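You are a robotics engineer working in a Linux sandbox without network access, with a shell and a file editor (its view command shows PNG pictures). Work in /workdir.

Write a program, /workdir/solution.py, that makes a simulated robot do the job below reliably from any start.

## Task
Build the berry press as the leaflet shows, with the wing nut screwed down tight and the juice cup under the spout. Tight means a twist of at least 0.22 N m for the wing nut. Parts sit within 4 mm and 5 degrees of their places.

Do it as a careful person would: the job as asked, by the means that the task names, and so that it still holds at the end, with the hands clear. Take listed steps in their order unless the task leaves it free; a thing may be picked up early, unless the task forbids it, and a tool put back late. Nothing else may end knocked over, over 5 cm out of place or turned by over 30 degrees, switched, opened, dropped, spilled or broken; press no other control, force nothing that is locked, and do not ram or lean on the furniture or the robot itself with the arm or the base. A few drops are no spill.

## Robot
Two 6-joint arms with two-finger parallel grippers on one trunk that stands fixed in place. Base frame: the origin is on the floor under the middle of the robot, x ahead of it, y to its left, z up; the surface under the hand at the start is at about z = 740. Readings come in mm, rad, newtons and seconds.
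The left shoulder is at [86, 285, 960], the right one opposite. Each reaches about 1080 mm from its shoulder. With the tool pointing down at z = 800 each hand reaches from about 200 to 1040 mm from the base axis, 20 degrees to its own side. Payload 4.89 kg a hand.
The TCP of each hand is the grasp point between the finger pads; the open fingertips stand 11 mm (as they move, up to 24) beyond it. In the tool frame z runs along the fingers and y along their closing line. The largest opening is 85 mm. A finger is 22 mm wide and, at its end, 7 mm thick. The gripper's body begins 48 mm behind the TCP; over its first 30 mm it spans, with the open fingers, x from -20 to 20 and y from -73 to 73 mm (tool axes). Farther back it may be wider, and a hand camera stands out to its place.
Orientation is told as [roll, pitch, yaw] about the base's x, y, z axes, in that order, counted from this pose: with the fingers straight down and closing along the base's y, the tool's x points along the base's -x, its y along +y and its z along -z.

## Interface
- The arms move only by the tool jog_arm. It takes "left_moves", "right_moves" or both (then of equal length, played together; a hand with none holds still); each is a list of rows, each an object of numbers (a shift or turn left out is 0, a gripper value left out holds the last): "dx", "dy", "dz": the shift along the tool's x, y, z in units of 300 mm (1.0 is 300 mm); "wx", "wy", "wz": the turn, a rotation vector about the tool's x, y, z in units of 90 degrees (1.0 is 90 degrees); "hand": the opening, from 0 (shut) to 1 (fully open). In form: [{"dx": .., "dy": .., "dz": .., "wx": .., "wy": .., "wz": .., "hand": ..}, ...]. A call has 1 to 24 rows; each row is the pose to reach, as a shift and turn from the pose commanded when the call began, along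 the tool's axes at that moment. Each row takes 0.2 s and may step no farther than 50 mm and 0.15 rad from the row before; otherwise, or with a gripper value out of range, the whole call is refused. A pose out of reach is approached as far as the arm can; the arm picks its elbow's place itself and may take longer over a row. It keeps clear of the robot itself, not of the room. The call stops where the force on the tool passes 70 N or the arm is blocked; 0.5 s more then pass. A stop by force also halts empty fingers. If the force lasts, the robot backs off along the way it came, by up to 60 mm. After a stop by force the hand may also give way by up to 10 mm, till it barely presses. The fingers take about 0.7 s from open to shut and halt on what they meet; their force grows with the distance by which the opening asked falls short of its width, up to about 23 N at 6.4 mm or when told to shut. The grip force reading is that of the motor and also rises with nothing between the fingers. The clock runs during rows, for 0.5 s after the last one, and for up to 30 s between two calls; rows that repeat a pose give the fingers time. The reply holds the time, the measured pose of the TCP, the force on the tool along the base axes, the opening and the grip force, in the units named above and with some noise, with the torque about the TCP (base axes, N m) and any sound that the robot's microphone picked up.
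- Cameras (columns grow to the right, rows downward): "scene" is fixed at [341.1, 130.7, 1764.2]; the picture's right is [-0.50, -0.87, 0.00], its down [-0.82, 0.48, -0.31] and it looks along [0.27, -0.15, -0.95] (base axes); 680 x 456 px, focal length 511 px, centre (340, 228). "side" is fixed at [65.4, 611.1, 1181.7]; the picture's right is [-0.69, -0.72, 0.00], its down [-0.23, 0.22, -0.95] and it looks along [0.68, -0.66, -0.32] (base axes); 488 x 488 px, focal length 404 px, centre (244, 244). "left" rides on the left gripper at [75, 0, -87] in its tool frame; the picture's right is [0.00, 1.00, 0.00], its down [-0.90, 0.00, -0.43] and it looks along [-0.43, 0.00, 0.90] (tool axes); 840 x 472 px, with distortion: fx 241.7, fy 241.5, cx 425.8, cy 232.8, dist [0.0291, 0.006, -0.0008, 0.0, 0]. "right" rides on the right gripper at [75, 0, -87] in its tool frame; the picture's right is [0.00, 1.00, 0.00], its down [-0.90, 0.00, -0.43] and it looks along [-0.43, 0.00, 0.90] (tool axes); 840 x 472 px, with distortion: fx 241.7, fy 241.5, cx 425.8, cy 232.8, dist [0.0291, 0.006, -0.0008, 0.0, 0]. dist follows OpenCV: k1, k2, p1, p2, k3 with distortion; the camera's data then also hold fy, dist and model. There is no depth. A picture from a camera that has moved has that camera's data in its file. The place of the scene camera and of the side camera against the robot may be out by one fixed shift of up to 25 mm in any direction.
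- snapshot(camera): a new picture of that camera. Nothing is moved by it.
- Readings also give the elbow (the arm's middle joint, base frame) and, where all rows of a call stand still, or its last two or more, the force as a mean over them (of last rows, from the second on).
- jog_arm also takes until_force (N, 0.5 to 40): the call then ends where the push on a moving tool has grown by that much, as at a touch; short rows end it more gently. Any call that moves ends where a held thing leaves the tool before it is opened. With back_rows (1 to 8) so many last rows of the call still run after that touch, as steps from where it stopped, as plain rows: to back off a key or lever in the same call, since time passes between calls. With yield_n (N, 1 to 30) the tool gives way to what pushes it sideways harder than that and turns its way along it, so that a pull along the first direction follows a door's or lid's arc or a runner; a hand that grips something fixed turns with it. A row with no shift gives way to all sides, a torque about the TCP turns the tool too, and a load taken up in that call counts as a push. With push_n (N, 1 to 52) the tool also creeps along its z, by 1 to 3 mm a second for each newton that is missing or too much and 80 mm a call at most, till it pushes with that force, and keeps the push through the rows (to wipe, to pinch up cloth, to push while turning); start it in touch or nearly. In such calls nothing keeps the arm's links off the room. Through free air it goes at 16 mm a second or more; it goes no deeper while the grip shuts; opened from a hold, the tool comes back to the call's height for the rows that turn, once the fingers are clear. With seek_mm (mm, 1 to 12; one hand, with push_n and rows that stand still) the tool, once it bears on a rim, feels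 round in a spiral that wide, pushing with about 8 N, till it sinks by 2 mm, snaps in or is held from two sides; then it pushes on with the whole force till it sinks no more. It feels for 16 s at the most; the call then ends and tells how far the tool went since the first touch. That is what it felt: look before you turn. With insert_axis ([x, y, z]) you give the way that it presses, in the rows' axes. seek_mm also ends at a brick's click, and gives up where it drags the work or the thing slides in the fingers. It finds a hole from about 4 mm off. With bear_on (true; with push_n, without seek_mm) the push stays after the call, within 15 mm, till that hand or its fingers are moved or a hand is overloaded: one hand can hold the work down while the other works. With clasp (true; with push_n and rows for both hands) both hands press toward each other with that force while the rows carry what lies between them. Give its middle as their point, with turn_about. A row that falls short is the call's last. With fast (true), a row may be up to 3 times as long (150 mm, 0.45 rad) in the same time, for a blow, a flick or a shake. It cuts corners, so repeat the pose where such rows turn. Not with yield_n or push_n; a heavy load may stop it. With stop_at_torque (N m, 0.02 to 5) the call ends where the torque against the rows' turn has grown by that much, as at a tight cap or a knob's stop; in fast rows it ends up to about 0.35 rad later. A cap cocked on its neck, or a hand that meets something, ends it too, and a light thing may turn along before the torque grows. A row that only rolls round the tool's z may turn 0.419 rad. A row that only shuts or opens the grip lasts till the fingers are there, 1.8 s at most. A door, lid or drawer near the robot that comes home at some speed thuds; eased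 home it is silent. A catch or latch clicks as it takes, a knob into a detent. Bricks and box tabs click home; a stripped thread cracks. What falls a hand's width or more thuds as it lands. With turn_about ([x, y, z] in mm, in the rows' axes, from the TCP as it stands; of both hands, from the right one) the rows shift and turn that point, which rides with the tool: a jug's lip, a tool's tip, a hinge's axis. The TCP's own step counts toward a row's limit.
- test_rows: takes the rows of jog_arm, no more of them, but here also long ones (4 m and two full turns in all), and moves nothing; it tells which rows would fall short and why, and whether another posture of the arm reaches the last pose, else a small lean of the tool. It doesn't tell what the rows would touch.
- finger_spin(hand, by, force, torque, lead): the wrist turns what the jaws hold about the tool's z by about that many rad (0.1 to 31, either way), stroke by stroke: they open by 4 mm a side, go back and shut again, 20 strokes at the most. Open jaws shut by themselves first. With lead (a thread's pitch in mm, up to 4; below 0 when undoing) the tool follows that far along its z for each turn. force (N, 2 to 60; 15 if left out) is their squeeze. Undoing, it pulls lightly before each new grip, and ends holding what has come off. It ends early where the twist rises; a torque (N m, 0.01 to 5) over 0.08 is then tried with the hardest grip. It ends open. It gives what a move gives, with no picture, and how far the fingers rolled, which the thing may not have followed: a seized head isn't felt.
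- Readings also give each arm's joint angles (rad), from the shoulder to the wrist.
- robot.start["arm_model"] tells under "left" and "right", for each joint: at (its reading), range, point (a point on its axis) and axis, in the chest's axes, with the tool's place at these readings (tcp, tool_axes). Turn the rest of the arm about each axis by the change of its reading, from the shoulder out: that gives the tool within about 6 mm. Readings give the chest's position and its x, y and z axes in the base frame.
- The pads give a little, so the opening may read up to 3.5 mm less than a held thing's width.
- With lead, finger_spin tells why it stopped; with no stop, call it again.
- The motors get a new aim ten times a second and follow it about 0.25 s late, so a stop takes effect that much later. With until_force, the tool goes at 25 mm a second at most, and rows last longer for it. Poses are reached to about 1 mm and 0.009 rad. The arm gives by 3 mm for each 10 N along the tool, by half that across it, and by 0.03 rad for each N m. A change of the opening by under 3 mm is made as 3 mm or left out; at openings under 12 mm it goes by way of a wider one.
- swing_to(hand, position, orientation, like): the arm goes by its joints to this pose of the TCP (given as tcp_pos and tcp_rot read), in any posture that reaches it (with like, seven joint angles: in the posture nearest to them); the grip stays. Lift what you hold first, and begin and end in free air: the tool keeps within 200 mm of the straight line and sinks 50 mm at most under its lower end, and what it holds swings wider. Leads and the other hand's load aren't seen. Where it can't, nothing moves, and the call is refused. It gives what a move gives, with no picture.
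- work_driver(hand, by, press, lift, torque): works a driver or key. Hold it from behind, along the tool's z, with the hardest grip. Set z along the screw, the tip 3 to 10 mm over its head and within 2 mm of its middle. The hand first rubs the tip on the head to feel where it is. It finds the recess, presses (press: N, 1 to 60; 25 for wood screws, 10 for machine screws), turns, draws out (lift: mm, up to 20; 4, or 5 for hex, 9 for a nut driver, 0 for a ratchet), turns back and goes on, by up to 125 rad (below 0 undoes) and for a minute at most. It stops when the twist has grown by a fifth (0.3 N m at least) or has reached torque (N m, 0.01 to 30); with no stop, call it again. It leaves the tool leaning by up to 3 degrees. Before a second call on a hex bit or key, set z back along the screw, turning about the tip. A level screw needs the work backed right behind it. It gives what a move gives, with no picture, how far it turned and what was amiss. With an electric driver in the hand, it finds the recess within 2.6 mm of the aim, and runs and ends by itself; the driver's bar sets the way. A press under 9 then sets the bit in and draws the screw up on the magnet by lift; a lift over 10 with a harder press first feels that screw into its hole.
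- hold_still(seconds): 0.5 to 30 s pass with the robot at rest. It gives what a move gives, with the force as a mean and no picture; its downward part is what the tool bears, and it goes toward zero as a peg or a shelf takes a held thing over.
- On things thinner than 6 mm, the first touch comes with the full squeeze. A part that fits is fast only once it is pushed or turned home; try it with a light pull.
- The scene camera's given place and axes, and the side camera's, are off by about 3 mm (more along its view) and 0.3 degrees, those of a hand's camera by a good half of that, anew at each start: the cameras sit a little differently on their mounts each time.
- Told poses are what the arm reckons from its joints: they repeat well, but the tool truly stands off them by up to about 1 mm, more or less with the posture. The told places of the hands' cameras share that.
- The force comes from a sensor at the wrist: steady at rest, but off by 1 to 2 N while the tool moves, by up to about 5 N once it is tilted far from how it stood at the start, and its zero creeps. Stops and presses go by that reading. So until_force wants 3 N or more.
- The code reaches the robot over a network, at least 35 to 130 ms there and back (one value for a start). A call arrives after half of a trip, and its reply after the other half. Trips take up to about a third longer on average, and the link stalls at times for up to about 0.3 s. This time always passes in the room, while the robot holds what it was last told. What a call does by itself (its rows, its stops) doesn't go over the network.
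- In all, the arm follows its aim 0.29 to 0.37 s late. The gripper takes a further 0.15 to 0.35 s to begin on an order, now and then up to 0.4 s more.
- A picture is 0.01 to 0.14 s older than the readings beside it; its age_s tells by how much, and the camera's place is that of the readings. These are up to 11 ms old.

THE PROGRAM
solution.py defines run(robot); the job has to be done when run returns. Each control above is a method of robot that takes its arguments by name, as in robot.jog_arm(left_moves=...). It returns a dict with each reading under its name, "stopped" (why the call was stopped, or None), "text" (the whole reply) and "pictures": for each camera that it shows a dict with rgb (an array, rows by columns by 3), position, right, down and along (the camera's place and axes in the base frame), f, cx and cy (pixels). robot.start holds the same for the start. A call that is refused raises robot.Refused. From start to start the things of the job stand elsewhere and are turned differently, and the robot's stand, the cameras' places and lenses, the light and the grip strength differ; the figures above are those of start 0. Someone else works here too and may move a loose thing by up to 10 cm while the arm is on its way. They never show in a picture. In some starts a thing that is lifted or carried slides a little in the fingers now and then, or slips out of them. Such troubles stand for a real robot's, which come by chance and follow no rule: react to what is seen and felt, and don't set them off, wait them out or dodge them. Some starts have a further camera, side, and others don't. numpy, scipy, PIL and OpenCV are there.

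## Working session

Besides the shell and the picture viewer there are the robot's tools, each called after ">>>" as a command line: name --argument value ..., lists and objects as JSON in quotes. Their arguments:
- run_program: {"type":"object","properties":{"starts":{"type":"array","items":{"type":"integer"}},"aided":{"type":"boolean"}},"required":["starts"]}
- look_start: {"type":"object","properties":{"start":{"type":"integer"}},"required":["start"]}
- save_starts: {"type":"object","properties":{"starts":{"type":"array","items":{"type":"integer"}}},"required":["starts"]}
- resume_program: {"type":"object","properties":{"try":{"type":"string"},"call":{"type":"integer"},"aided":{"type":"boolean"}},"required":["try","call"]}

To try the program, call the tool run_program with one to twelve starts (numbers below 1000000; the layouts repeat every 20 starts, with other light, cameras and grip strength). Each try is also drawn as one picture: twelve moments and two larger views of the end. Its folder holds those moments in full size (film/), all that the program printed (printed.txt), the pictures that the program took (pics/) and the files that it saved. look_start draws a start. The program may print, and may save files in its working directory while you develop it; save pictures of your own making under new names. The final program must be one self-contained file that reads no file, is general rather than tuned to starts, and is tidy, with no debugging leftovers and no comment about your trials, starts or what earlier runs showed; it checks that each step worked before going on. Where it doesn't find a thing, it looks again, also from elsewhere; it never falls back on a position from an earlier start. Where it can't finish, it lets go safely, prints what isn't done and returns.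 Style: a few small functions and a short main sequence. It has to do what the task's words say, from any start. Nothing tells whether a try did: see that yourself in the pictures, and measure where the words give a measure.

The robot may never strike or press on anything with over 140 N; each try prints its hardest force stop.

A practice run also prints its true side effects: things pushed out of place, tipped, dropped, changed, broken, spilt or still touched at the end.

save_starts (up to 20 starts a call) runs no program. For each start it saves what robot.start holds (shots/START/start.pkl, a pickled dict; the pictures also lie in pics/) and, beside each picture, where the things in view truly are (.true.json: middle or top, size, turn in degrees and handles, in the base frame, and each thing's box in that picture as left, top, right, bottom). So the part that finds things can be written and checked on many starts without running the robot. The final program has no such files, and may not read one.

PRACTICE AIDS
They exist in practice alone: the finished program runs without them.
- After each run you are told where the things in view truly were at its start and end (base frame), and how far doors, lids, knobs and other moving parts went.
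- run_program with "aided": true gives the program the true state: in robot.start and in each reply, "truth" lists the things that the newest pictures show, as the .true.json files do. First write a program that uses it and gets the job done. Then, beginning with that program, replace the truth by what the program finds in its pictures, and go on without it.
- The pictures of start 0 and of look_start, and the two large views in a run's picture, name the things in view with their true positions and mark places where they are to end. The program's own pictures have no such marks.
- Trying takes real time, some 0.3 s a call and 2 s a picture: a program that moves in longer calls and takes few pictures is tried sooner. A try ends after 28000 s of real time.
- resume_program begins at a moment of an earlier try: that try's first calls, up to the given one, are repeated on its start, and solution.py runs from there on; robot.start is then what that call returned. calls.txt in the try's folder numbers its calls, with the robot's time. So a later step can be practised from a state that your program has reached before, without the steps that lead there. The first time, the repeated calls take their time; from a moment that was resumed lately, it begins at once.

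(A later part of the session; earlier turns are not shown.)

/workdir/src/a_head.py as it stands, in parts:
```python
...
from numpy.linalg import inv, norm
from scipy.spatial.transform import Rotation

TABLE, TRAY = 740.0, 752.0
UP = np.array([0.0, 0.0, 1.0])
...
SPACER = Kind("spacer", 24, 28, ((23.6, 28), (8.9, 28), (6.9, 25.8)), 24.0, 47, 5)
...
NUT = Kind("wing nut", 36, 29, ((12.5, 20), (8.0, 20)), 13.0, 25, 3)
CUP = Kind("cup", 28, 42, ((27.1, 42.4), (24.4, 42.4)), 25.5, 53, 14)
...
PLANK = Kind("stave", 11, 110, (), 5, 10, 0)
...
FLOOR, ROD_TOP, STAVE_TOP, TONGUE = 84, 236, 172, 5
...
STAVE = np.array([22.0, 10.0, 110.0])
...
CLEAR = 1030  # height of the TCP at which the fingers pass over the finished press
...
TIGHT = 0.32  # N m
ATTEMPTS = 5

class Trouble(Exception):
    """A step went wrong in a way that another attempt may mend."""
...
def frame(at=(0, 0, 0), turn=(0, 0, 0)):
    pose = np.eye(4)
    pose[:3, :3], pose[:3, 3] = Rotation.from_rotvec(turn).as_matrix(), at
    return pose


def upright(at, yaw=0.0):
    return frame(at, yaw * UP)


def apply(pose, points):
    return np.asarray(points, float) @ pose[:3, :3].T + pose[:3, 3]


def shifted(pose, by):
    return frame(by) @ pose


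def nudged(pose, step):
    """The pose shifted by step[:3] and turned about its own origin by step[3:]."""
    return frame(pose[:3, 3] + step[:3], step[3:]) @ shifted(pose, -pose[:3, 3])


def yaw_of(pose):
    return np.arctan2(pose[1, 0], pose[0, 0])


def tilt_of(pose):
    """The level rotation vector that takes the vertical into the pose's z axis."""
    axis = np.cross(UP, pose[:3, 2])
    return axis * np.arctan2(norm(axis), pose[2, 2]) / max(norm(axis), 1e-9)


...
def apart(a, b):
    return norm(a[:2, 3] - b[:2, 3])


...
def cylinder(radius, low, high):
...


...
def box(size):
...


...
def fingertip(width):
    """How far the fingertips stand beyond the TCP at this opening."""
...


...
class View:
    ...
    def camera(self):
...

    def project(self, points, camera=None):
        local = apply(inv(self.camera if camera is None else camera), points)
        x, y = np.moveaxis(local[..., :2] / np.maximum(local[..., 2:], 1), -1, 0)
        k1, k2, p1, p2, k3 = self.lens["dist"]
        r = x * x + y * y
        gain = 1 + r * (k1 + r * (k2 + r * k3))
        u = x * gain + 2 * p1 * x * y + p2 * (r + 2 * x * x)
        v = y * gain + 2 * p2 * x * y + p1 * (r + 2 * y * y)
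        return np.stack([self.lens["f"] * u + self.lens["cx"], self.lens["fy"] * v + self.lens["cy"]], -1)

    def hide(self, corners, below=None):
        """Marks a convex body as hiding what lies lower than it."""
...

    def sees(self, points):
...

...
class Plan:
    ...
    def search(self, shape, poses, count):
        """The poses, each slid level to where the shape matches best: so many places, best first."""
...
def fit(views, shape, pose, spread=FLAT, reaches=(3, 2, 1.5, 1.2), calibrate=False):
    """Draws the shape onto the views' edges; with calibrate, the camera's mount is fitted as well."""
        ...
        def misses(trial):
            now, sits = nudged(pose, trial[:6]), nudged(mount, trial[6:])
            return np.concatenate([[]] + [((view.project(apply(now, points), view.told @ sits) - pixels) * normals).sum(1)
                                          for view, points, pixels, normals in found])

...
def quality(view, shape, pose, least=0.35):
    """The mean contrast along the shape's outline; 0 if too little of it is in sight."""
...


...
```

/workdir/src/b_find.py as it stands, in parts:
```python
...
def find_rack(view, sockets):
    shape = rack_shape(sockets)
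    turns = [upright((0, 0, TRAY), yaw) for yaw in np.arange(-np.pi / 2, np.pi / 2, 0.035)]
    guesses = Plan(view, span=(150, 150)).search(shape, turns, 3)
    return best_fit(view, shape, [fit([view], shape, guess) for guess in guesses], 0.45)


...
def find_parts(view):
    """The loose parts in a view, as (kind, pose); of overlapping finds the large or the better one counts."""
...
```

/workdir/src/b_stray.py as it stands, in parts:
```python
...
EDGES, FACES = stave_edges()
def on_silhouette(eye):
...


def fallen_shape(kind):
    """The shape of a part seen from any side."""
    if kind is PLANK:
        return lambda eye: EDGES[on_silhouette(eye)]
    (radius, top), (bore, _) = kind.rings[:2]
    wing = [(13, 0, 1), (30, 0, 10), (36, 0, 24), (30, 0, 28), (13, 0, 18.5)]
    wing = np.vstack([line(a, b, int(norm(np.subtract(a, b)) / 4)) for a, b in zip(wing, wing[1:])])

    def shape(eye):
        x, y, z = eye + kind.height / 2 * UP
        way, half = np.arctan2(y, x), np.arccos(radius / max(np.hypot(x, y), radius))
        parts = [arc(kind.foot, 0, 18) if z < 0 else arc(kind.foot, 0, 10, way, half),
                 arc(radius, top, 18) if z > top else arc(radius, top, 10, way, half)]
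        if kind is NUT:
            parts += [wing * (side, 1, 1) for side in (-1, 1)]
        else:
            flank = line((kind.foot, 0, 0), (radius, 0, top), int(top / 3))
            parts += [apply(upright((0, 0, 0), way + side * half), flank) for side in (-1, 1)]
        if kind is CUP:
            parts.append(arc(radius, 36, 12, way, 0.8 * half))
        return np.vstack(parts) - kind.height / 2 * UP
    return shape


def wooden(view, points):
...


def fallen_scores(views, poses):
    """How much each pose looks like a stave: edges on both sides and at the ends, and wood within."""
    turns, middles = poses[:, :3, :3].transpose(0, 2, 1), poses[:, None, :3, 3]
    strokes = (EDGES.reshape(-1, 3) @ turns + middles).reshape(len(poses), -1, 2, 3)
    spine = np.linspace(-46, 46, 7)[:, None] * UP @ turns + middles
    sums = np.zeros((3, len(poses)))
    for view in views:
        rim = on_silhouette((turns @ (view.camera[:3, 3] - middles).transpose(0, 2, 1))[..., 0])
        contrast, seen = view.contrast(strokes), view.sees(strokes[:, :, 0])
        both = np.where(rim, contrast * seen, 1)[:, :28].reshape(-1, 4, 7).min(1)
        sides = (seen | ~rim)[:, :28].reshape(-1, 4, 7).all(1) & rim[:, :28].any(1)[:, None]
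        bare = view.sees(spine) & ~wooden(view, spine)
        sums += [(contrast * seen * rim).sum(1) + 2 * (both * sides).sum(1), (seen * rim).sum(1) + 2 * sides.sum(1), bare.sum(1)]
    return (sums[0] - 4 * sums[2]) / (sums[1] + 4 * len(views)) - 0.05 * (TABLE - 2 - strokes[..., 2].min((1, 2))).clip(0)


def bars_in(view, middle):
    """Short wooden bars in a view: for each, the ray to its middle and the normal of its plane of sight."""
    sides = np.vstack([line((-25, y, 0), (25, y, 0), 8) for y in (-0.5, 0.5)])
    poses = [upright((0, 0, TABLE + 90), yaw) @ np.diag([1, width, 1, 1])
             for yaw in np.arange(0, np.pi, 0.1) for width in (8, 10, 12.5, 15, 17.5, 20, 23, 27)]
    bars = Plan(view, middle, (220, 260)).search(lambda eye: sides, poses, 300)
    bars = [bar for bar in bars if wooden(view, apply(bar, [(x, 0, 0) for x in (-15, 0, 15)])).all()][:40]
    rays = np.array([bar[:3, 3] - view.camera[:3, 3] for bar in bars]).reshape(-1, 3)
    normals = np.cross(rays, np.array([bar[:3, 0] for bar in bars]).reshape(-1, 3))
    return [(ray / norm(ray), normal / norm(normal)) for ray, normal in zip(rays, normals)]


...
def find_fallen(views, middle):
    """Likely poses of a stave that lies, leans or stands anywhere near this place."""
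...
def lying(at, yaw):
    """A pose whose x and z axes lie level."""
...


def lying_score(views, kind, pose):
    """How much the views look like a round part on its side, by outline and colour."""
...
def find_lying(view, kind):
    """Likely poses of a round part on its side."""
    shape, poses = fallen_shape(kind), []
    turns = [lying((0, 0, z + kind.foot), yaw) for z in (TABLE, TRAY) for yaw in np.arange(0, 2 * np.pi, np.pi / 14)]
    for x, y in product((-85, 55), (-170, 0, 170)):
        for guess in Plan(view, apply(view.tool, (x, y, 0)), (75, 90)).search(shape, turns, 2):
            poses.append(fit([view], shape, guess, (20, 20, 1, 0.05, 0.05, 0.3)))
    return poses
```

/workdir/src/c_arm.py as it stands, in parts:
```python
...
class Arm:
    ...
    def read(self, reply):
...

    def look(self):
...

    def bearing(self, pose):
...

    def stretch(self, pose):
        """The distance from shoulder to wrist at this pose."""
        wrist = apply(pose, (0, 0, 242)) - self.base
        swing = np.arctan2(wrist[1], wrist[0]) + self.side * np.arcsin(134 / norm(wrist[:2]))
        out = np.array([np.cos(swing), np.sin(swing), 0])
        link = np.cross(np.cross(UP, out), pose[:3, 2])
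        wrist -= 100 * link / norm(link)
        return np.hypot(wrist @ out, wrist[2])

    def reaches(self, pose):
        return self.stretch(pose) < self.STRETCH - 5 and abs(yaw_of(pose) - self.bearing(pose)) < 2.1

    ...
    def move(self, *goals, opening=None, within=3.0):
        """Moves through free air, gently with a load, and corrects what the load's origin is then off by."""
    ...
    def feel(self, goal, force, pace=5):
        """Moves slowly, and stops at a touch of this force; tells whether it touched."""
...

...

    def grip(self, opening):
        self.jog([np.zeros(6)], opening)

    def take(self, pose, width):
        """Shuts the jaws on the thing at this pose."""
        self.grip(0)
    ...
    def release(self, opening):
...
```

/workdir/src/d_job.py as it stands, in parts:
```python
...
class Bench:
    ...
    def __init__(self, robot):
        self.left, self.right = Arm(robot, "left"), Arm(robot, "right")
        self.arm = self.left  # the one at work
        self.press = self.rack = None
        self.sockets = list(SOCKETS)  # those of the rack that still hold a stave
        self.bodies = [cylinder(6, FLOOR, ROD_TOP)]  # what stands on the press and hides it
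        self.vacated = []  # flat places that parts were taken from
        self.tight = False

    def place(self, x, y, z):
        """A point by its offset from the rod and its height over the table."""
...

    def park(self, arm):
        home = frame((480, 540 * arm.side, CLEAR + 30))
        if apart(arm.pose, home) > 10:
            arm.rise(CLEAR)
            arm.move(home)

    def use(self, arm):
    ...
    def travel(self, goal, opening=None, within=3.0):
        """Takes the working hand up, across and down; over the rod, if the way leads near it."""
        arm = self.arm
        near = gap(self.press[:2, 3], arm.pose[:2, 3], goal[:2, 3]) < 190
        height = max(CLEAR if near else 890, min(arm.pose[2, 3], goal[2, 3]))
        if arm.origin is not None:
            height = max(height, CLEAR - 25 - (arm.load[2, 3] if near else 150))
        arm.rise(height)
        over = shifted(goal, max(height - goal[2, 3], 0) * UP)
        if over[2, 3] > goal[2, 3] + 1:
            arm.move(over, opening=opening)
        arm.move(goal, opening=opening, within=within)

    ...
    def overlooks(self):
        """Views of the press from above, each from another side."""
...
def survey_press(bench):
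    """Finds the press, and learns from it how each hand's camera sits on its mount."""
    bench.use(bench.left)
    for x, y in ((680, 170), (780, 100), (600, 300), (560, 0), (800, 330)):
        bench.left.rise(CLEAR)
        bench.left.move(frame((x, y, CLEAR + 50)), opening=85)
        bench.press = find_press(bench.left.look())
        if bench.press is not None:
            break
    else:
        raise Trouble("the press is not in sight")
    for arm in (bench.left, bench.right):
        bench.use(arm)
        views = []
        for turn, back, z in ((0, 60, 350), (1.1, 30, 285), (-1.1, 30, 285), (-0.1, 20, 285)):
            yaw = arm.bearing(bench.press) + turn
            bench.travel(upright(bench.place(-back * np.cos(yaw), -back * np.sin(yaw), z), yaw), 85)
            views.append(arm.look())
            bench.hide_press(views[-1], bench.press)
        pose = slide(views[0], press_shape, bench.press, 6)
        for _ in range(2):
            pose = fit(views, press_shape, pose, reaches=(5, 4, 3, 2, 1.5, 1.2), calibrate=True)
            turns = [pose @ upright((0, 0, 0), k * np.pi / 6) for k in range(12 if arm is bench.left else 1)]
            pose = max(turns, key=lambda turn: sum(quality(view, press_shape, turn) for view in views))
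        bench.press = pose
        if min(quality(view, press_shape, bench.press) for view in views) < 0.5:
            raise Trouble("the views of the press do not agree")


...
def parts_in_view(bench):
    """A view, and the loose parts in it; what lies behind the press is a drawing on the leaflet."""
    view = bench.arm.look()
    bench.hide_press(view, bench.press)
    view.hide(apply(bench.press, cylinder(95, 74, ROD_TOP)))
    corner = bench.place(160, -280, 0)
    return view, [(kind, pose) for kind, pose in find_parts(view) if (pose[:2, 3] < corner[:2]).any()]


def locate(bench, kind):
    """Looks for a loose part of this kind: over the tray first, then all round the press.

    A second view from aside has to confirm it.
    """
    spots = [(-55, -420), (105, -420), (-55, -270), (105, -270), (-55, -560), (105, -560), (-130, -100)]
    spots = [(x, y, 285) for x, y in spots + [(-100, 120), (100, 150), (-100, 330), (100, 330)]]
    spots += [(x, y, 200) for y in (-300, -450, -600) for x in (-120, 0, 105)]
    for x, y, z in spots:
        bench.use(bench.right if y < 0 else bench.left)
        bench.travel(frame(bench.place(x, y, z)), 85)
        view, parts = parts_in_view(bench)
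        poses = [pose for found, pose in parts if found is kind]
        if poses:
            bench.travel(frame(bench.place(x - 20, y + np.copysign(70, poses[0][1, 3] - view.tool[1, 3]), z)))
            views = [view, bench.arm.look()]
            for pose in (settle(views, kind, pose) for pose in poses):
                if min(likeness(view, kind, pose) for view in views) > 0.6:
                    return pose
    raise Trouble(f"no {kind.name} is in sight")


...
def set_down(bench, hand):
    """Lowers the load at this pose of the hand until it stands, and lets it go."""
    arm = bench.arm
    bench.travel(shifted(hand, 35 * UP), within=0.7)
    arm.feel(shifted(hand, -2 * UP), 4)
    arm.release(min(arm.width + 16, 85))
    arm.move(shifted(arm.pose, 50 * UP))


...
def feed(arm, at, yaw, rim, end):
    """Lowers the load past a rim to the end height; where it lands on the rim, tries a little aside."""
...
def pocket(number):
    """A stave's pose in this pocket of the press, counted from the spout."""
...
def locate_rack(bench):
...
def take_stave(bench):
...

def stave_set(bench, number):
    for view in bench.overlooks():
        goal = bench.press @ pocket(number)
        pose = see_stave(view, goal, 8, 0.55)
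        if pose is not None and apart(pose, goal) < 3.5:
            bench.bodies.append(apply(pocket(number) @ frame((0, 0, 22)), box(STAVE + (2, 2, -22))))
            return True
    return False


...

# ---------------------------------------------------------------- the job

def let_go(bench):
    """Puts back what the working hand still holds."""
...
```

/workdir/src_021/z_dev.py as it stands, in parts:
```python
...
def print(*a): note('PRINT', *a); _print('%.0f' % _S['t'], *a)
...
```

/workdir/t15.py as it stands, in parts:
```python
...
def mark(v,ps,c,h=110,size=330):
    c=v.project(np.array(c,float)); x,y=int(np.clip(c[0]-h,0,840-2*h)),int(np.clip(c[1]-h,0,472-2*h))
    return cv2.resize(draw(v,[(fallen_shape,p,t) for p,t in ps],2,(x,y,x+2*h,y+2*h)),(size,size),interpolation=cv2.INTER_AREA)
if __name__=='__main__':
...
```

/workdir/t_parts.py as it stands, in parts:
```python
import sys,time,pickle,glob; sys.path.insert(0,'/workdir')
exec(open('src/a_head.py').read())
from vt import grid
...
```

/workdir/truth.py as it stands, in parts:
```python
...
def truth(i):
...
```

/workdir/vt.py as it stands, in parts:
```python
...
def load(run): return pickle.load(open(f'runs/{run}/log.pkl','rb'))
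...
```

View /workdir/v/a.png

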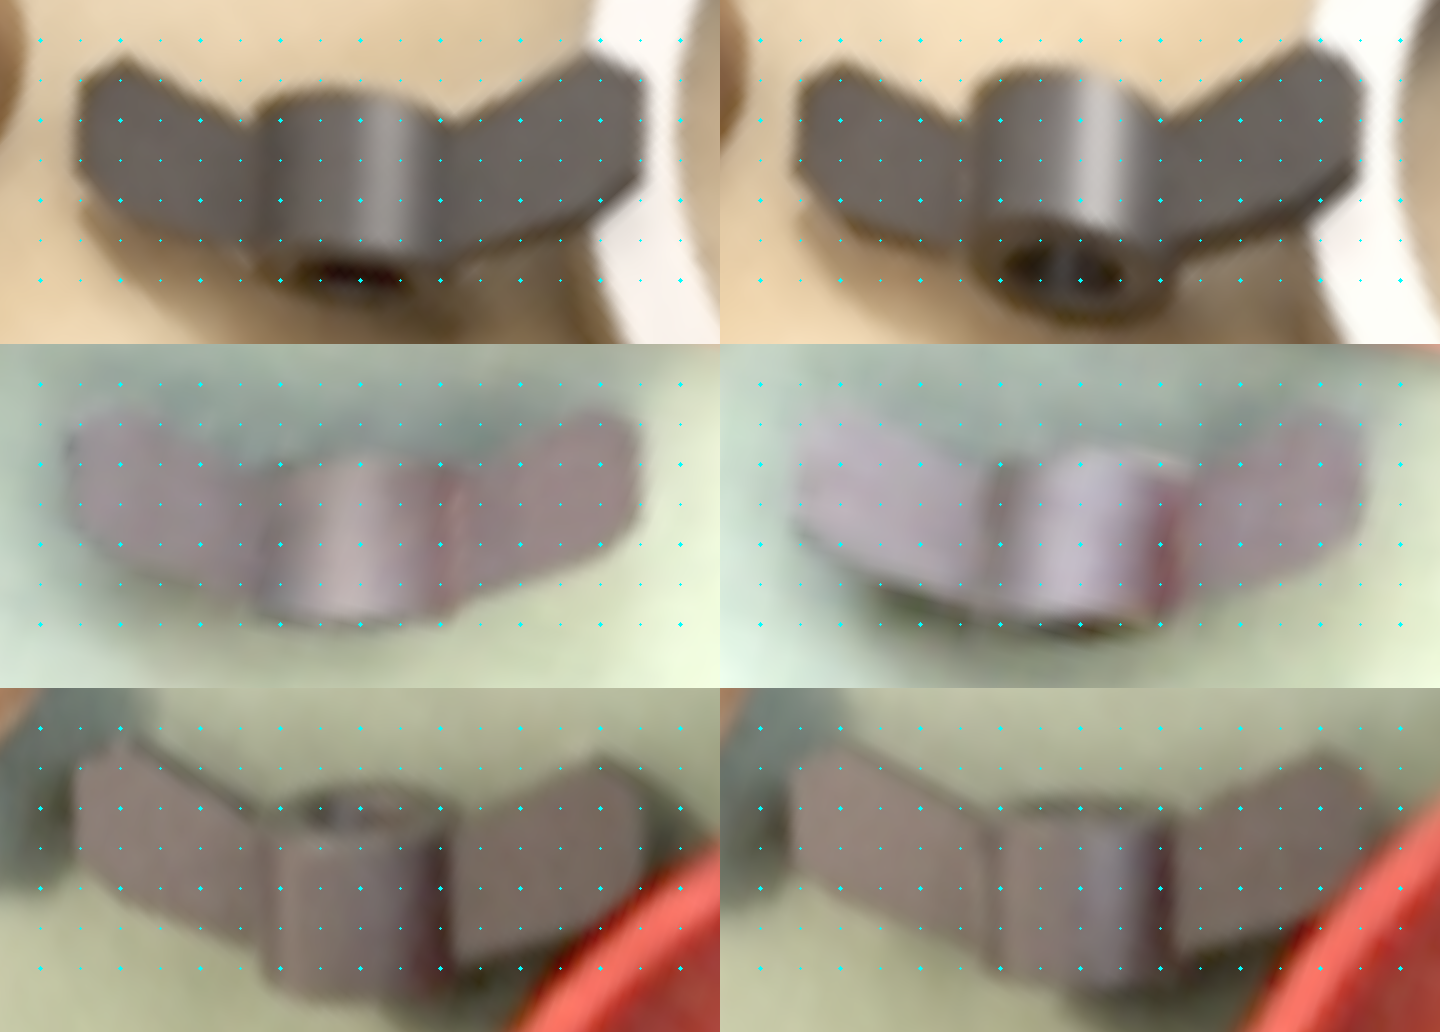

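```bash
cd /workdir && python3 - <<'E'
s=open('src/b_stray.py').read()
s=s.replace("[(13, 0, 1), (30, 0, 10), (36, 0, 24), (30, 0, 28), (13, 0, 18.5)]","[(13, 0, 3), (29, 0, 8), (35.6, 0, 13), (35.6, 0, 24), (29.5, 0, 28), (13, 0, 19)]")
s=s.replace("int(norm(np.subtract(a, b)) / 4))","int(norm(np.subtract(a, b)) / 3))")
s=s.replace("""    turns = [lying((0, 0, z + kind.foot), yaw) for z in (TABLE, TRAY) for yaw in np.arange(0, 2 * np.pi, np.pi / 14)]
""","""    turns = [lying((0, 0, z + kind.foot), yaw) for z in (TABLE, TRAY) for yaw in np.arange(0, 2 * np.pi, np.pi / 18)]
""")
s=s.replace("search(shape, turns, 2)","search(shape, turns, 3)").replace("(20, 20, 1, 0.05, 0.05, 0.3)","(20, 20, 1, 0.1, 0.1, 0.3)")
old=s[s.index("def fallen_scores"):s.index("def bars_in")]
new='''def stave_scores(views, poses):
    """How much each pose looks like a stave: edges on both sides and at the ends, and wood within."""
    turns, middles = poses[:, :3, :3].transpose(0, 2, 1), poses[:, None, :3, 3]
    strokes = (EDGES.reshape(-1, 3) @ turns + middles).reshape(len(poses), -1, 2, 3)
    spine = np.linspace(-46, 46, 7)[:, None] * UP @ turns + middles
    weights = np.where(FACES[:, 2], 3, 1)
    sums = np.zeros((3, len(poses)))
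    for view in views:
        rim = on_silhouette((turns @ (view.camera[:3, 3] - middles).transpose(0, 2, 1))[..., 0])
        contrast, seen = view.contrast(strokes), view.sees(strokes[:, :, 0])
        both = np.where(rim, contrast * seen, 1)[:, :28].reshape(-1, 4, 7).min(1)
        sides = (seen | ~rim)[:, :28].reshape(-1, 4, 7).all(1) & rim[:, :28].any(1)[:, None]
        bare = view.sees(spine) & ~wooden(view, spine)
        sums += [contrast * seen * rim @ weights + 2 * (both * sides).sum(1), seen * rim @ weights + 2 * sides.sum(1), bare.sum(1)]
    return (sums[0] - 5 * sums[2]) / (sums[1] + 4 * len(views)) - 0.05 * (TABLE - 2 - strokes[..., 2].min((1, 2))).clip(0)


'''
s=s.replace(old,new).replace("fallen_scores","stave_scores")
open('src/b_stray.py','w').write(s)
E
sed -i 's/fallen_scores/stave_scores/; s/(fallen_shape,p,t)/(fallen_shape(PLANK),p,t)/' t15.py
python3 t15.py 0 16 > o1.txt & python3 t15.py 16 40 > o2.txt; wait; cat o1.txt o2.txt; python3 t18.py nut 0 10
```

```text
start0 3s 0 0.62(68,-223,10 t89 d99) 0.61(-132,-223,10 t89 d99) 0.58(-64,-223,10 t89 d99) 0.56(-11,-223,9 t90 d99)
start0 3s 1 0.78(83,57,18 t77 d10) 0.63(73,-222,10 t88 d99) 0.62(43,-221,11 t87 d99) 0.59(-51,115,165 t7 d99)
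start0 4s 7 0.61(-171,23,17 t77 d1) 0.55(22,192,34 t86 d99) 0.54(-110,33,17 t86 d10) 0.49(-117,229,26 t89 d99)
start1 3s 1 0.64(-151,-208,12 t86 d99) 0.60(-99,-210,10 t89 d99) 0.47(5,237,15 t88 d99) 0.45(7,35,89 t39 d99)
start1 3s 1 0.66(-50,124,209 t15 d99) 0.60(-46,130,125 t12 d99) 0.59(-60,235,146 t30 d99) 0.58(-52,129,158 t14 d99)
start1 3s 1 0.69(-28,118,55 t0 d99) 0.56(-29,119,85 t2 d99) 0.55(-13,240,15 t84 d99) 0.52(20,-179,72 t49 d99)
start12 3s 0 0.54(91,-193,51 t47 d99) 0.44(51,-119,129 t48 d99) 0.43(69,-155,91 t47 d99) 0.37(250,98,51 t37 d99)
start12 3s 0 0.79(43,96,55 t0 d99) 0.64(102,-204,10 t89 d99) 0.60(-102,-205,10 t89 d99) 0.56(59,-204,11 t88 d99)
start12 2s 0 0.50(83,216,78 t6 d99) 0.48(43,-60,163 t49 d99) 0.36(27,200,118 t84 d99) 0.33(42,181,137 t9 d99)
start15 3s 0 0.59(-221,250,71 t80 d99) 0.59(-218,9,86 t84 d99) 0.59(-219,298,85 t88 d99) 0.55(-217,40,91 t87 d99)
start15 3s 2 0.73(39,155,42 t82 d2) 0.51(13,-156,111 t49 d99) 0.42(3,126,37 t62 d45) 0.42(21,172,95 t33 d50)
start15 3s 2 0.73(12,77,119 t0 d99) 0.72(71,-230,10 t89 d99) 0.72(39,155,44 t81 d3) 0.69(-45,-229,10 t88 d99)
start2 3s 1 0.84(-8,59,114 t31 d0) 0.49(55,282,18 t88 d99) 0.49(54,188,21 t88 d99) 0.46(-48,257,25 t71 d99)
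start3 3s 1 0.81(-70,49,84 t82 d2) 0.56(77,-223,9 t89 d99) 0.55(-24,-223,10 t89 d99) 0.54(31,-221,11 t88 d99)
start4 3s 1 0.73(-3,135,60 t60 d1) 0.62(-28,-191,9 t89 d99) 0.57(87,-190,9 t89 d99) 0.56(37,298,17 t81 d99)
start4 3s 2 0.72(37,137,29 t83 d8) 0.57(-49,127,154 t13 d99) 0.54(-3,141,65 t73 d7) 0.50(67,-175,40 t46 d99)
start4 3s 2 0.73(-2,138,59 t60 d2) 0.71(37,137,30 t88 d9) 0.49(-74,238,78 t29 d99) 0.45(-67,158,32 t57 d73)
start5 3s 0 0.85(104,137,54 t0 d99) 0.63(-27,-189,10 t89 d99) 0.60(107,-188,11 t89 d99) 0.58(21,-188,10 t89 d99)
start5 3s 1 0.85(105,137,55 t0 d99) 0.59(103,-188,10 t89 d99) 0.50(68,-171,42 t53 d99) 0.47(53,-165,64 t46 d99)
start5 3s 1 0.86(-104,134,13 t89 d2) 0.84(105,138,54 t0 d99) 0.46(-194,-77,95 t88 d99) 0.46(-3,235,22 t82 d99)
start6 3s 1 0.62(-98,-198,18 t78 d99) 0.54(-40,-204,10 t89 d99) 0.50(-20,-217,44 t51 d99) 0.48(56,-219,15 t82 d99)
start6 3s 1 0.77(-17,75,116 t0 d99) 0.53(-21,-218,44 t51 d99) 0.50(3,-193,55 t46 d99) 0.49(79,22,37 t60 d99)
start6 3s 2 0.71(-108,146,41 t67 d6) 0.61(-110,-204,10 t89 d99) 0.60(-53,-204,10 t89 d99) 0.56(-111,210,53 t28 d67)
start7 3s 1 0.62(16,120,39 t70 d5) 0.45(-101,243,29 t84 d99) 0.44(-102,192,29 t87 d99) 0.44(-52,141,13 t87 d73)
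start7 2s 2 0.84(131,40,7 t88 d2) 0.54(68,125,107 t31 d89) 0.47(65,158,78 t25 d74) 0.43(68,173,52 t27 d75)
start7 3s 3 0.80(128,41,13 t82 d8) 0.60(14,122,38 t67 d3) 0.45(103,192,11 t87 d99) 0.45(-92,201,113 t35 d99)
start8 3s 1 0.79(-46,109,18 t82 d5) 0.44(51,284,15 t89 d99) 0.41(62,-193,38 t51 d99) 0.38(38,246,15 t84 d99)
start8 3s 2 0.78(-51,108,18 t86 d5) 0.57(-60,-213,9 t89 d99) 0.54(-27,-213,9 t89 d99) 0.46(-63,175,71 t17 d89)
start8 3s 2 0.57(22,-207,19 t88 d99) 0.54(91,-208,17 t80 d99) 0.53(108,215,21 t84 d99) 0.51(13,110,165 t22 d99)
start9 3s 2 0.67(68,-204,12 t85 d99) 0.58(100,184,82 t29 d1) 0.56(72,-179,67 t43 d99) 0.55(34,-153,88 t41 d99)
start9 2s 2 0.57(97,-204,42 t48 d99) 0.52(117,-211,10 t89 d99) 0.51(97,176,77 t16 d10) 0.46(233,-106,51 t28 d99)
start9 3s 3 0.69(8,142,52 t67 d3) 0.65(101,184,81 t30 d3) 0.57(51,-209,43 t55 d99) 0.55(86,-201,40 t53 d99)
start0 2.1s 0.40/0.74(z753 t85 d101) 0.40/0.74(z753 t85 d101) 0.27/0.25(z751 t78 d219)
start11 2.2s 0.56/0.54(z744 t91 d38) 0.27/0.21(z747 t101 d131) 0.27/0.21(z744 t100 d131)
start14 2.2s 0.32/0.33(z736 t88 d47) 0.28/0.25(z747 t80 d148) 0.20/0.19(z746 t100 d149)
start3 2.1s 0.55/0.54(z744 t89 d93) 0.47/0.39(z739 t86 d185) 0.36/0.37(z745 t87 d91)
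start5 2.2s 0.69/0.67(z741 t93 d176) 0.30/0.26(z745 t85 d81) 0.25/0.25(z745 t86 d81)
start6 2.0s 0.31/0.35(z744 t81 d70) 0.34/0.30(z757 t78 d83) 0.26/0.25(z751 t82 d49)
start7 2.1s 0.16/0.16(z734 t87 d181) 0.08/0.11(z740 t79 d70) 0.04/0.08(z747 t91 d270)
start9 1.9s 0.13/0.38(z741 t111 d145) 0.38/0.35(z747 t89 d12) 0.35/0.32(z745 t85 d98)
```

```bash
cd /workdir && python3 - <<'E'
import json,glob,numpy as np
from truth import truth
for i in (0,1,2,3,7,12,15):
    T=truth(i); rack=np.mean([t['centre'][:2] for t in T['staves']],0)
    print(i,np.round(T['rod']),rack.round(),[ (k,v.get('centre'),v.get('size'),v.get('turn'),v.get('tilt')) for k,v in T.items() if isinstance(v,dict) and k not in('hoop','pressing')][:9] if i==0 else [(k,np.round(v['centre']).tolist(),v.get('size'),v.get('turn')) for k,v in T.items() if isinstance(v,dict) and ('lea' in k or 'tray' in k or 'card' in k)])
E
cat truth.py | head -30
```

```text
0 [728. 125.] [712. 340.] [('spacer', [599.0, -284.0, 766.0], [48.0, 46.0, 28.0], None, 0)]
1 [852. 263.] [812. 490.] []
2 [768. 114.] [776. 340.] []
3 [620. 126.] [612. 340.] []
7 [774. 110.] [773. 338.] []
12 [852. 107.] [859. 344.] []
15 [828. 182.] [812. 390.] []
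import json,glob,numpy as np
def truth(i):
    seen={}
    for f in glob.glob(f'shots/{i}/pics/*.true.json'):
        for t in json.load(open(f))['things']: seen[(t['name'],tuple(t['centre']))]=t
    T=list(seen.values()); b=[t for t in T if t['name']=='press base'][0]; a=np.radians(b['yaw'])
    rod=np.array(b['centre'][:2])-37.5*np.array([np.cos(a),np.sin(a)])
    return dict(rod=rod,yaw=a,staves=[t for t in T if t['name']=='stave'],**{t['name'].split()[0]:t for t in T if t['name'] not in('stave','press base')})
if __name__=='__main__':
    Lb=np.array([60,420]); Rb=np.array([60,-420]); n=np.linalg.norm
    for i in range(20):
        t=truth(i); st=np.array([s['centre'][:2] for s in t['staves']])
        print(i,t['rod'].round(),'rod L %d R %d'%(n(t['rod']-Lb),n(t['rod']-Rb)),'staves L max %d'%n(st-Lb,axis=1).max(),*['%s L %d R %d |'%(k,n(np.array(t[k]['centre'][:2])-Lb),n(np.array(t[k]['centre'][:2])-Rb)) for k in('hoop','pressing','spacer')], 'rack gap',round(st[:,1].min()-t['rod'][1]))
```

View /workdir/start0/pics/000_scene.png

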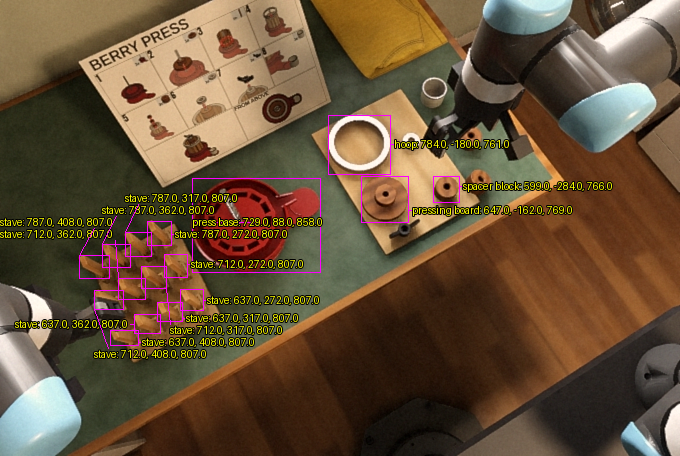

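```bash
cd /workdir && cp -r src src_023b && python3 - <<'E'
s=open('src/a_head.py').read()
s=s.replace("from scipy.spatial.transform import Rotation","from scipy.spatial import ConvexHull\nfrom scipy.spatial.transform import Rotation")
s=s.replace("ATTEMPTS = 5","BACK = 50  # how far the hand stands off before it closes in on a fallen part\nATTEMPTS = 8")
s=s.replace('''            now, sits = nudged(pose, trial[:6]), nudged(mount, trial[6:])
            return np.concatenate([[]] + [((view.project(apply(now, points), view.told @ sits) - pixels) * normals).sum(1)
''','''            now, arm.mount = nudged(pose, trial[:6]), nudged(mount, trial[6:])
            return np.concatenate([[]] + [((view.project(apply(now, points)) - pixels) * normals).sum(1)
''')
s=s.replace('''    def project(self, points, camera=None):
        local = apply(inv(self.camera if camera is None else camera), points)''','''    def project(self, points):
        local = apply(inv(self.camera), points)''')
open('src/a_head.py','w').write(s)

s=open('src/c_arm.py').read()
old=s[s.index("    def stretch(self, pose):"):s.index("    def reaches")]
s=s.replace(old,'''    def wrist(self, pose):
        """The joints of the wrist at this pose, from the hand to the forearm."""
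        outer = apply(pose, (0, 0, 242)) - self.base
        swing = np.arctan2(outer[1], outer[0]) + self.side * np.arcsin(134 / norm(outer[:2]))
        across = np.array([-np.sin(swing), np.cos(swing), 0])
        link = np.cross(across, pose[:3, 2])
        inner = outer - 100 * link / norm(link)
        return self.base + [outer, inner, inner - across * (inner @ across)]

    def stretch(self, pose):
        return norm(self.wrist(pose)[-1] - self.base)

''')
open('src/c_arm.py','w').write(s)

s=open('src/d_job.py').read()
i=s.index("# ---------------------------------------------------------------- the job")
open('src/f_run.py','w').write(s[i:]); s=s[:i]
s=s.replace('''        height = max(CLEAR if near else 890, min(arm.pose[2, 3], goal[2, 3]))
        if arm.origin is not None:
            height = max(height, CLEAR - 25 - (arm.load[2, 3] if near else 150))
''','''        tilt = max(norm(tilt_of(arm.pose)), norm(tilt_of(goal)))
        height = max((CLEAR if near else 890) + 150 * max(tilt - 0.45, 0), min(arm.pose[2, 3], goal[2, 3]))
        if arm.origin is not None:
            height = max(height, (CLEAR - 35 if near else 880) + norm(arm.load[:3, 3]))
''')
s=s.replace('''        self.bodies = [cylinder''','''        self.unset = len(SOCKETS)  # how many staves are not yet in the press
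        self.bodies = [cylinder''')
s=s.replace('''        self.tight = False

''','''        self.misses = []  # poses at which a fallen part could not be taken
        self.tight = False

''')
s=s.replace('''    def park(self, arm):''','''    def on_leaflet(self, pose):
        """What seems to lie behind the press is a drawing on the leaflet."""
        return (pose[:2, 3] > self.place(160, -280, 0)[:2]).all()

    def park(self, arm):''')
s=s.replace('''    """A view, and the loose parts in it; what lies behind the press is a drawing on the leaflet."""''','''    """A view, and the loose parts in it."""''')
s=s.replace('''    corner = bench.place(160, -280, 0)
    return view, [(kind, pose) for kind, pose in find_parts(view) if (pose[:2, 3] < corner[:2]).any()]''','''    return view, [(kind, pose) for kind, pose in find_parts(view) if not bench.on_leaflet(pose)]''')
s=s.replace('''    A second view from aside has to confirm it.
''','''    A second view from aside has to confirm it. If none stands anywhere, one may lie on its side.
''')
s=s.replace('''    for x, y, z in spots:
        bench.use(bench.right if y < 0 else bench.left)
        bench.travel(frame(bench.place(x, y, z)), 85)
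        view, parts = parts_in_view(bench)
''','''    seen = []
    for x, y, z in spots:
        bench.use(bench.right if y < 0 else bench.left)
        bench.travel(frame(bench.place(x, y, z)), 85)
        view, parts = parts_in_view(bench)
        seen.append(view)
''')
s=s.replace('''    raise Trouble(f"no {kind.name} is in sight")
''','''    stand_up(bench, kind, *locate_lying(bench, kind, seen))
    raise Trouble(f"the {kind.name} had fallen over")
''')
s=s.replace('''    bench.use(bench.left)
    take_stave(bench)
''','''    regain_staves(bench)
    bench.use(bench.left)
    take_stave(bench)
''')
s=s.replace('''def stave_set(bench, number):
    for view in bench.overlooks():''','''def stave_set(bench, number):
    if apart(bench.left.parted, bench.press @ pocket(number)) > 8:
        return False
    for view in bench.overlooks():''')
s=s.replace('''box(STAVE + (2, 2, -22))))
''','''box(STAVE + (2, 2, -22))))
            bench.unset -= 1
''')
s=s.replace('''    bench.travel(shifted(hand, 35 * UP), within=0.7)
    arm.feel(shifted(hand, -2 * UP), 4)
    arm.release(min(arm.width + 16, 85))
    arm.move(shifted(arm.pose, 50 * UP))
''','''    bench.travel(shifted(hand, 35 * UP), within=0.7)
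    arm.feel(shifted(hand, -2 * UP), 4)
    arm.release(min(arm.width + 16, 85))
    arm.back_off()
''')
open('src/d_job.py','w').write(s)
s=open('src/c_arm.py').read()
s=s.replace('''    def grip(self, opening):''','''    def back_off(self):
        self.move(self.pose @ frame((0, 0, BACK)))

    def grip(self, opening):''')
open('src/c_arm.py','w').write(s)
E
cat > src/e_right.py <<'E'
# ---------------------------------------------------------------- standing a fallen part up
# The hand and the part are modelled as balls (x, y, z, radius), all else as convex solids.

Grip = namedtuple("Grip", "pose width cost")  # the hand's pose in a fallen part's frame


def solids(bench):
    """What is in the hand's way, as the planes of convex bodies; floors are set a little low."""
    press = [cylinder(83, -30, 4.5), cylinder(46, 0, 50), cylinder(96, 49, 75), cylinder(71, 49, FLOOR),
             box((50, 30, 24)) + (100, 0, 49)]
    bodies = [apply(bench.press, body) for body in press + bench.bodies]
    bodies += [box((4000, 4000, -200)) + (TABLE - 1.5) * UP, box((330, 300, -40)) + bench.place(0, -350, 10.5)]
    if bench.rack is not None:
        leaflet = apply(frame((178, -220, -12), (0, 0.35, 0)), box((200, 560, 330)) + (100, 0, 0))
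        rack = [leaflet, box((220, 185, -40)) - 1.5 * UP] + [box((33, 21, 24)) + (x, y, 0) for x, y in SOCKETS]
        bodies += [apply(bench.rack, body) for body in rack + [box(STAVE) + (x, y, 0) for x, y in bench.sockets]]
    hulls = [np.unique(ConvexHull(body).equations.round(5), axis=0) for body in bodies]
    return np.array([np.resize(hull, (max(map(len, hulls)), 4)) for hull in hulls])


def gaps(world, balls):
    """How near the balls come to each solid."""
    return ((world[..., :3] @ balls[:, :3].T + world[..., 3:]).max(1) - balls[:, 3]).min(1)


def placed(pose, balls):
    return np.c_[apply(pose, balls[:, :3]), balls[:, 3]]


def hand_balls(width):
    """The gripper, opened to take this width, and its camera."""
    finger = ((3.5, 3.5, 7.5), (5, 12, 6), (8, 24, 3), (12, 38, 0), (15, 54, 0))
    half = [(x, width / 2 + 7 + radius, z - fingertip(width), radius) for radius, z, out in finger for x in {-out, 0, out}]
    half += [(0, 20, 68, 21), (0, 50, 68, 21), (0, 20, 105, 40), (0, 0, 160, 48), (-92, 17, 73, 8), (-77, 0, 90, 25)]
    return np.vstack([half, np.multiply(half, (1, -1, 1, 1))])


def part_balls(kind):
    radius = min(kind.foot, kind.height / 2)
    return np.array([(0, 0, z, radius) for z in np.linspace(-1, 1, 11) * (kind.height / 2 - radius)])


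def fallen_grips(kind):
    """The ways to hold a part: at various heights, slanted against its axis and more or less deep."""
    if kind is PLANK:
        holds = [(z, width, turn) for z in (45, 33, 17, 0) for width, turn in ((10, 0), (22, np.pi / 2))]
    else:
        holds = [(4, 71, np.pi / 2) if kind is NUT else (3 * (kind is CUP), kind.width, 0)]
    for (z, width, turn), slant, depth in product(holds, np.radians(np.arange(-90, 91, 6)), (-4, -2, 1, 4, 8, 13)):
        sin, cos = abs(np.sin(slant)), np.cos(slant)
        if depth * sin + 11 * cos > 2 and (kind.height / 2 - z) * cos + depth < 42:
            pose = upright(z * UP, turn) @ frame(turn=(0, slant, 0)) @ frame((0, 0, fingertip(width) - depth))
            yield Grip(pose, width, 0.8 * max(8 - depth, 0) + 2 * abs(slant))


def equals(kind, pose):
    """The poses in which a part would look the same, each with a cost: it is rather not turned over."""
    turns = (0, np.pi) if kind in (PLANK, NUT) else (0, 0.35, -0.35, np.pi, np.pi + 0.35, np.pi - 0.35)
    flips = (0, np.pi) if kind in (PLANK, SPACER) else (0,)
    pose = pose @ upright((0, 0, 0), np.pi / 2 * (kind not in (PLANK, NUT)))
    return [(pose @ frame(turn=(flip, 0, 0)) @ upright((0, 0, 0), turn), 3 * flip) for flip in flips for turn in turns]


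def destinations(bench, kind):
    """Where a fallen part may be put, each with a cost: upright, or else laid out handily in the open."""
    spots = [] if bench.rack is None else [apply(bench.rack, (-30, 210, TABLE - TRAY))]
    if kind is PLANK:
        ends = [(bench.rack @ upright((*socket, STAVE[2] / 2 + 6), turn), 0)
                for socket in SOCKETS if socket not in bench.sockets for turn in (0, np.pi)]
        spots.append(bench.place(-150, -30, 0))
    else:
        spots += [pose[:3, 3] for pose in bench.vacated]
        ends = [(upright(at + kind.height / 2 * UP, yaw), 0) for at in spots for yaw in np.arange(12) * np.pi / 6]
    for (rank, at), yaw, roll in product(enumerate(spots), (0, np.pi), np.arange(4) * np.pi / 2):
        height = kind.foot + 6 * (kind is PLANK) * abs(np.sin(roll))
        ends.append((lying(at + height * UP, yaw) @ upright((0, 0, 0), roll), 40 + 10 * rank))
    return ends


def hindrance(arm, world, hand, width):
    """How awkward a pose of the hand is, with the way to it; infinite if it cannot be had."""
    if hand[2, 2] < 0.46 or not (arm.reaches(hand) and arm.reaches(shifted(hand, 100 * UP))):
        return np.inf
    balls = np.vstack([placed(hand, hand_balls(width)), np.c_[arm.wrist(hand), (55, 55, 60)]])
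    way = [back * hand[:3, 2] + rise * UP for back, rise in ((0, 0), (12, 0), (28, 0), (BACK, 0), (BACK, 35), (BACK, 80))]
    near = gaps(world, np.vstack([balls + np.r_[step, 0] for step in way]))
    if near.min() < 2:
        return np.inf
    return (7 - near).clip(0).sum() + 6 * norm(tilt_of(hand)) ** 2 + 2 * abs(yaw_of(hand) - arm.bearing(hand))


def plan_righting(bench, world, kind, pose):
    """The best arm and grip for a fallen part, its pose as that grip takes it, and where to put it."""
    starts = [(grip.cost + extra + hindrance(arm, world, start @ grip.pose, grip.width), arm, grip, start)
              for start, extra in equals(kind, pose) for grip in fallen_grips(kind) for arm in (bench.left, bench.right)]
    ends, least, plan = destinations(bench, kind), np.inf, None
    for cost, arm, grip, start in sorted(starts, key=lambda option: option[0]):
        for end, extra in ends:
            if cost + extra < least:
                total = cost + extra + hindrance(arm, world, end @ grip.pose, grip.width)
                if total < least:
                    least, plan = total, (arm, grip, start, end)
    if plan is None:
        raise Trouble(f"no hand can get at the fallen {kind.name}")
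    return plan


def take_fallen(bench, kind, pose, views, grip):
    arm, shape, off = bench.arm, fallen_shape(kind), grip.pose @ frame((0, 0, BACK))
    bench.travel(pose @ off, grip.width + 14)
    view = arm.look()
    pose = fit(views + [view], shape, pose, (2, 2, 1, 0.02, 0.02, 0.02))
    if quality(view, shape, pose, 0.15) < 0.25:
        raise Trouble(f"the fallen {kind.name} is no longer where it was seen")
    arm.move(pose @ off, within=0.8)
    try:
        if arm.feel(pose @ grip.pose, 5):
            if norm((arm.pose - pose @ grip.pose)[:3, 3]) > 5:
                raise Trouble(f"the fingers met something beside the fallen {kind.name}")
            arm.move(arm.pose @ frame((0, 0, 1)))
        arm.take(pose @ frame(-kind.height / 2 * UP), grip.width)
    except Trouble:
        arm.back_off()
        raise
    arm.load[1, 3] = 0


def way_out(bench, world, kind):
    """The short shift that best frees the held part, so that it can be lifted."""
    arm, middle = bench.arm, bench.arm.held @ frame(kind.height / 2 * UP)
    balls = np.vstack([placed(middle, part_balls(kind)), placed(arm.pose, hand_balls(arm.width - 14))])

    def scraping(shift):
        way = [shift * share for share in (0.25, 0.5, 0.75, 1)] + [shift + z * UP for z in range(12, 100, 12)]
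        return sum((3 - gaps(world, balls + np.r_[step, 0])).clip(0).sum() for step in way) + 0.05 * norm(shift)

    return min((far * np.array([np.cos(way), np.sin(way), 0]) + rise * UP
                for far, way, rise in product((0, 20, 45, 75), np.arange(12) * np.pi / 6, (4, 15, 30))), key=scraping)


def stand_up(bench, kind, pose, views):
    """Takes up a fallen part and stands it up, a stave in the rack, or else lays it out for that."""
    world, missed = solids(bench), bench.misses
    missed.append(pose)
    arm, grip, pose, end = plan_righting(bench, world, kind, pose)
    bench.use(arm)
    take_fallen(bench, kind, pose, views, grip)
    missed.pop()
    shift = way_out(bench, world, kind)
    arm.feel(shifted(arm.pose, shift), 8)
    arm.origin = shifted(arm.pose, -shift[2] * UP)
    hand = end @ frame(-kind.height / 2 * UP) @ inv(arm.load)
    if kind is not PLANK or end[2, 2] < 0.5:
        return set_down(bench, hand)
    bench.travel(shifted(hand, 35 * UP), within=0.8)
    feed(arm, end[:2, 3], yaw_of(hand), TRAY + 25, TRAY + 6)
    arm.release(grip.width + 14)
    bench.sockets.insert(0, min(SOCKETS, key=lambda socket: apart(bench.rack @ frame((*socket, 0)), end)))
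    arm.back_off()


def doubt(bench, pose):
    """What speaks against a find: each time that nothing could be taken there."""
    return 0.06 * sum(apart(pose, miss) < 20 for miss in bench.misses)


def locate_lying(bench, kind, seen):
    """Searches the views for a round part on its side, and looks at the likely ones from closer by."""
    finds = [(lying_score([view], kind, pose) - doubt(bench, pose), view, pose)
             for view in seen for pose in find_lying(view, kind) if not bench.on_leaflet(pose)]
    for _, view, pose in sorted(finds, key=lambda find: -find[0])[:5]:
        bench.use(view.arm)
        views = [view]
        for y in (-45, 45):
            z = 940 if apart(pose, bench.press) > 270 else CLEAR
            bench.travel(frame((pose[0, 3] + 25, pose[1, 3] + y, z)), 85)
            views.append(parts_in_view(bench)[0])
            pose = fit(views, fallen_shape(kind), pose, (20, 20, 6, 0.15, 0.15, 0.3), (5, 4, 3, 2, 1.5, 1.2))
        if lying_score(views, kind, pose) > (0.47 if kind is NUT else 0.6):
            return lying(pose[:3, 3], 0) @ levelled(pose, kind), views
    raise Trouble(f"no {kind.name} is in sight")


def hide_known(bench, view):
    """Marks the press and the staves that are where they belong."""
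    view.hide(apply(bench.press, cylinder(97, 74, 76)), TABLE + 60)
    for body in bench.bodies[:1] + bench.bodies[2:]:
        view.hide(apply(bench.press, body + 0.15 * (body - body.mean(0)) * (1, 1, 0)), 9999)
    for x, y in bench.sockets:
        view.hide(apply(bench.rack, box(STAVE + (6, 6, -18)) + (x, y, 20)), 9999)


def locate_stave(bench):
    """Looks from all round the press for a stave that is neither in the press nor in the rack."""
    bench.use(bench.left)
    locate_rack(bench)
    views, jitter = [], 20 * np.sin(2.4 * len(bench.misses))
    for x, y, yaw in ((20, 400, 0), (-40, 290, 0), (-40, 130, 0), (-75, 0, 0), (-40, -130, 0), (75, -150, 0),
                      (110, -150, -1.5), (130, 20, -1.5), (120, 180, -1.5), (0, 85, -1.5)):
        bench.travel(upright(bench.place(x, y + jitter, CLEAR - TABLE), yaw), 85)
        views.append(bench.arm.look())
        hide_known(bench, views[-1])
    world = solids(bench)

    def merit(pose):
        gap = gaps(world, placed(pose, part_balls(PLANK))).min()
        unlikely = np.clip(-0.03 * (gap + 2), 0, 0.12) + 0.02 * max(gap - 8, 0) + 0.3 * (pose[1, 3] < bench.press[1, 3] - 175)
        return stave_scores(views, pose[None])[0] - unlikely - doubt(bench, pose)

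    poses = [fit(views, fallen_shape(PLANK), pose, (3, 3, 3, 0.1, 0.1, 0.1)) for pose in find_fallen(views, bench.place(0, 130, 0))]
    pose = max(poses, key=merit, default=None)
    if pose is None or merit(pose) < 0.45:
        raise Trouble("the fallen stave is not in sight")
    top = pose[2, 2] if abs(pose[2, 2]) > 0.3 else (pose - bench.left.parted)[:2, 3] @ pose[:2, 2]
    return pose @ frame(turn=(np.pi * (top < 0), 0, 0)), views


def regain_staves(bench):
    """Brings fallen staves back into the rack, as far as that succeeds."""
    for _ in range(4):
        if len(bench.sockets) >= bench.unset:
            return
        try:
            stand_up(bench, PLANK, *locate_stave(bench))
        except Trouble as trouble:
            print(f"Trouble: {trouble}")
            let_go(bench)


E
```

```text
(no output)
```

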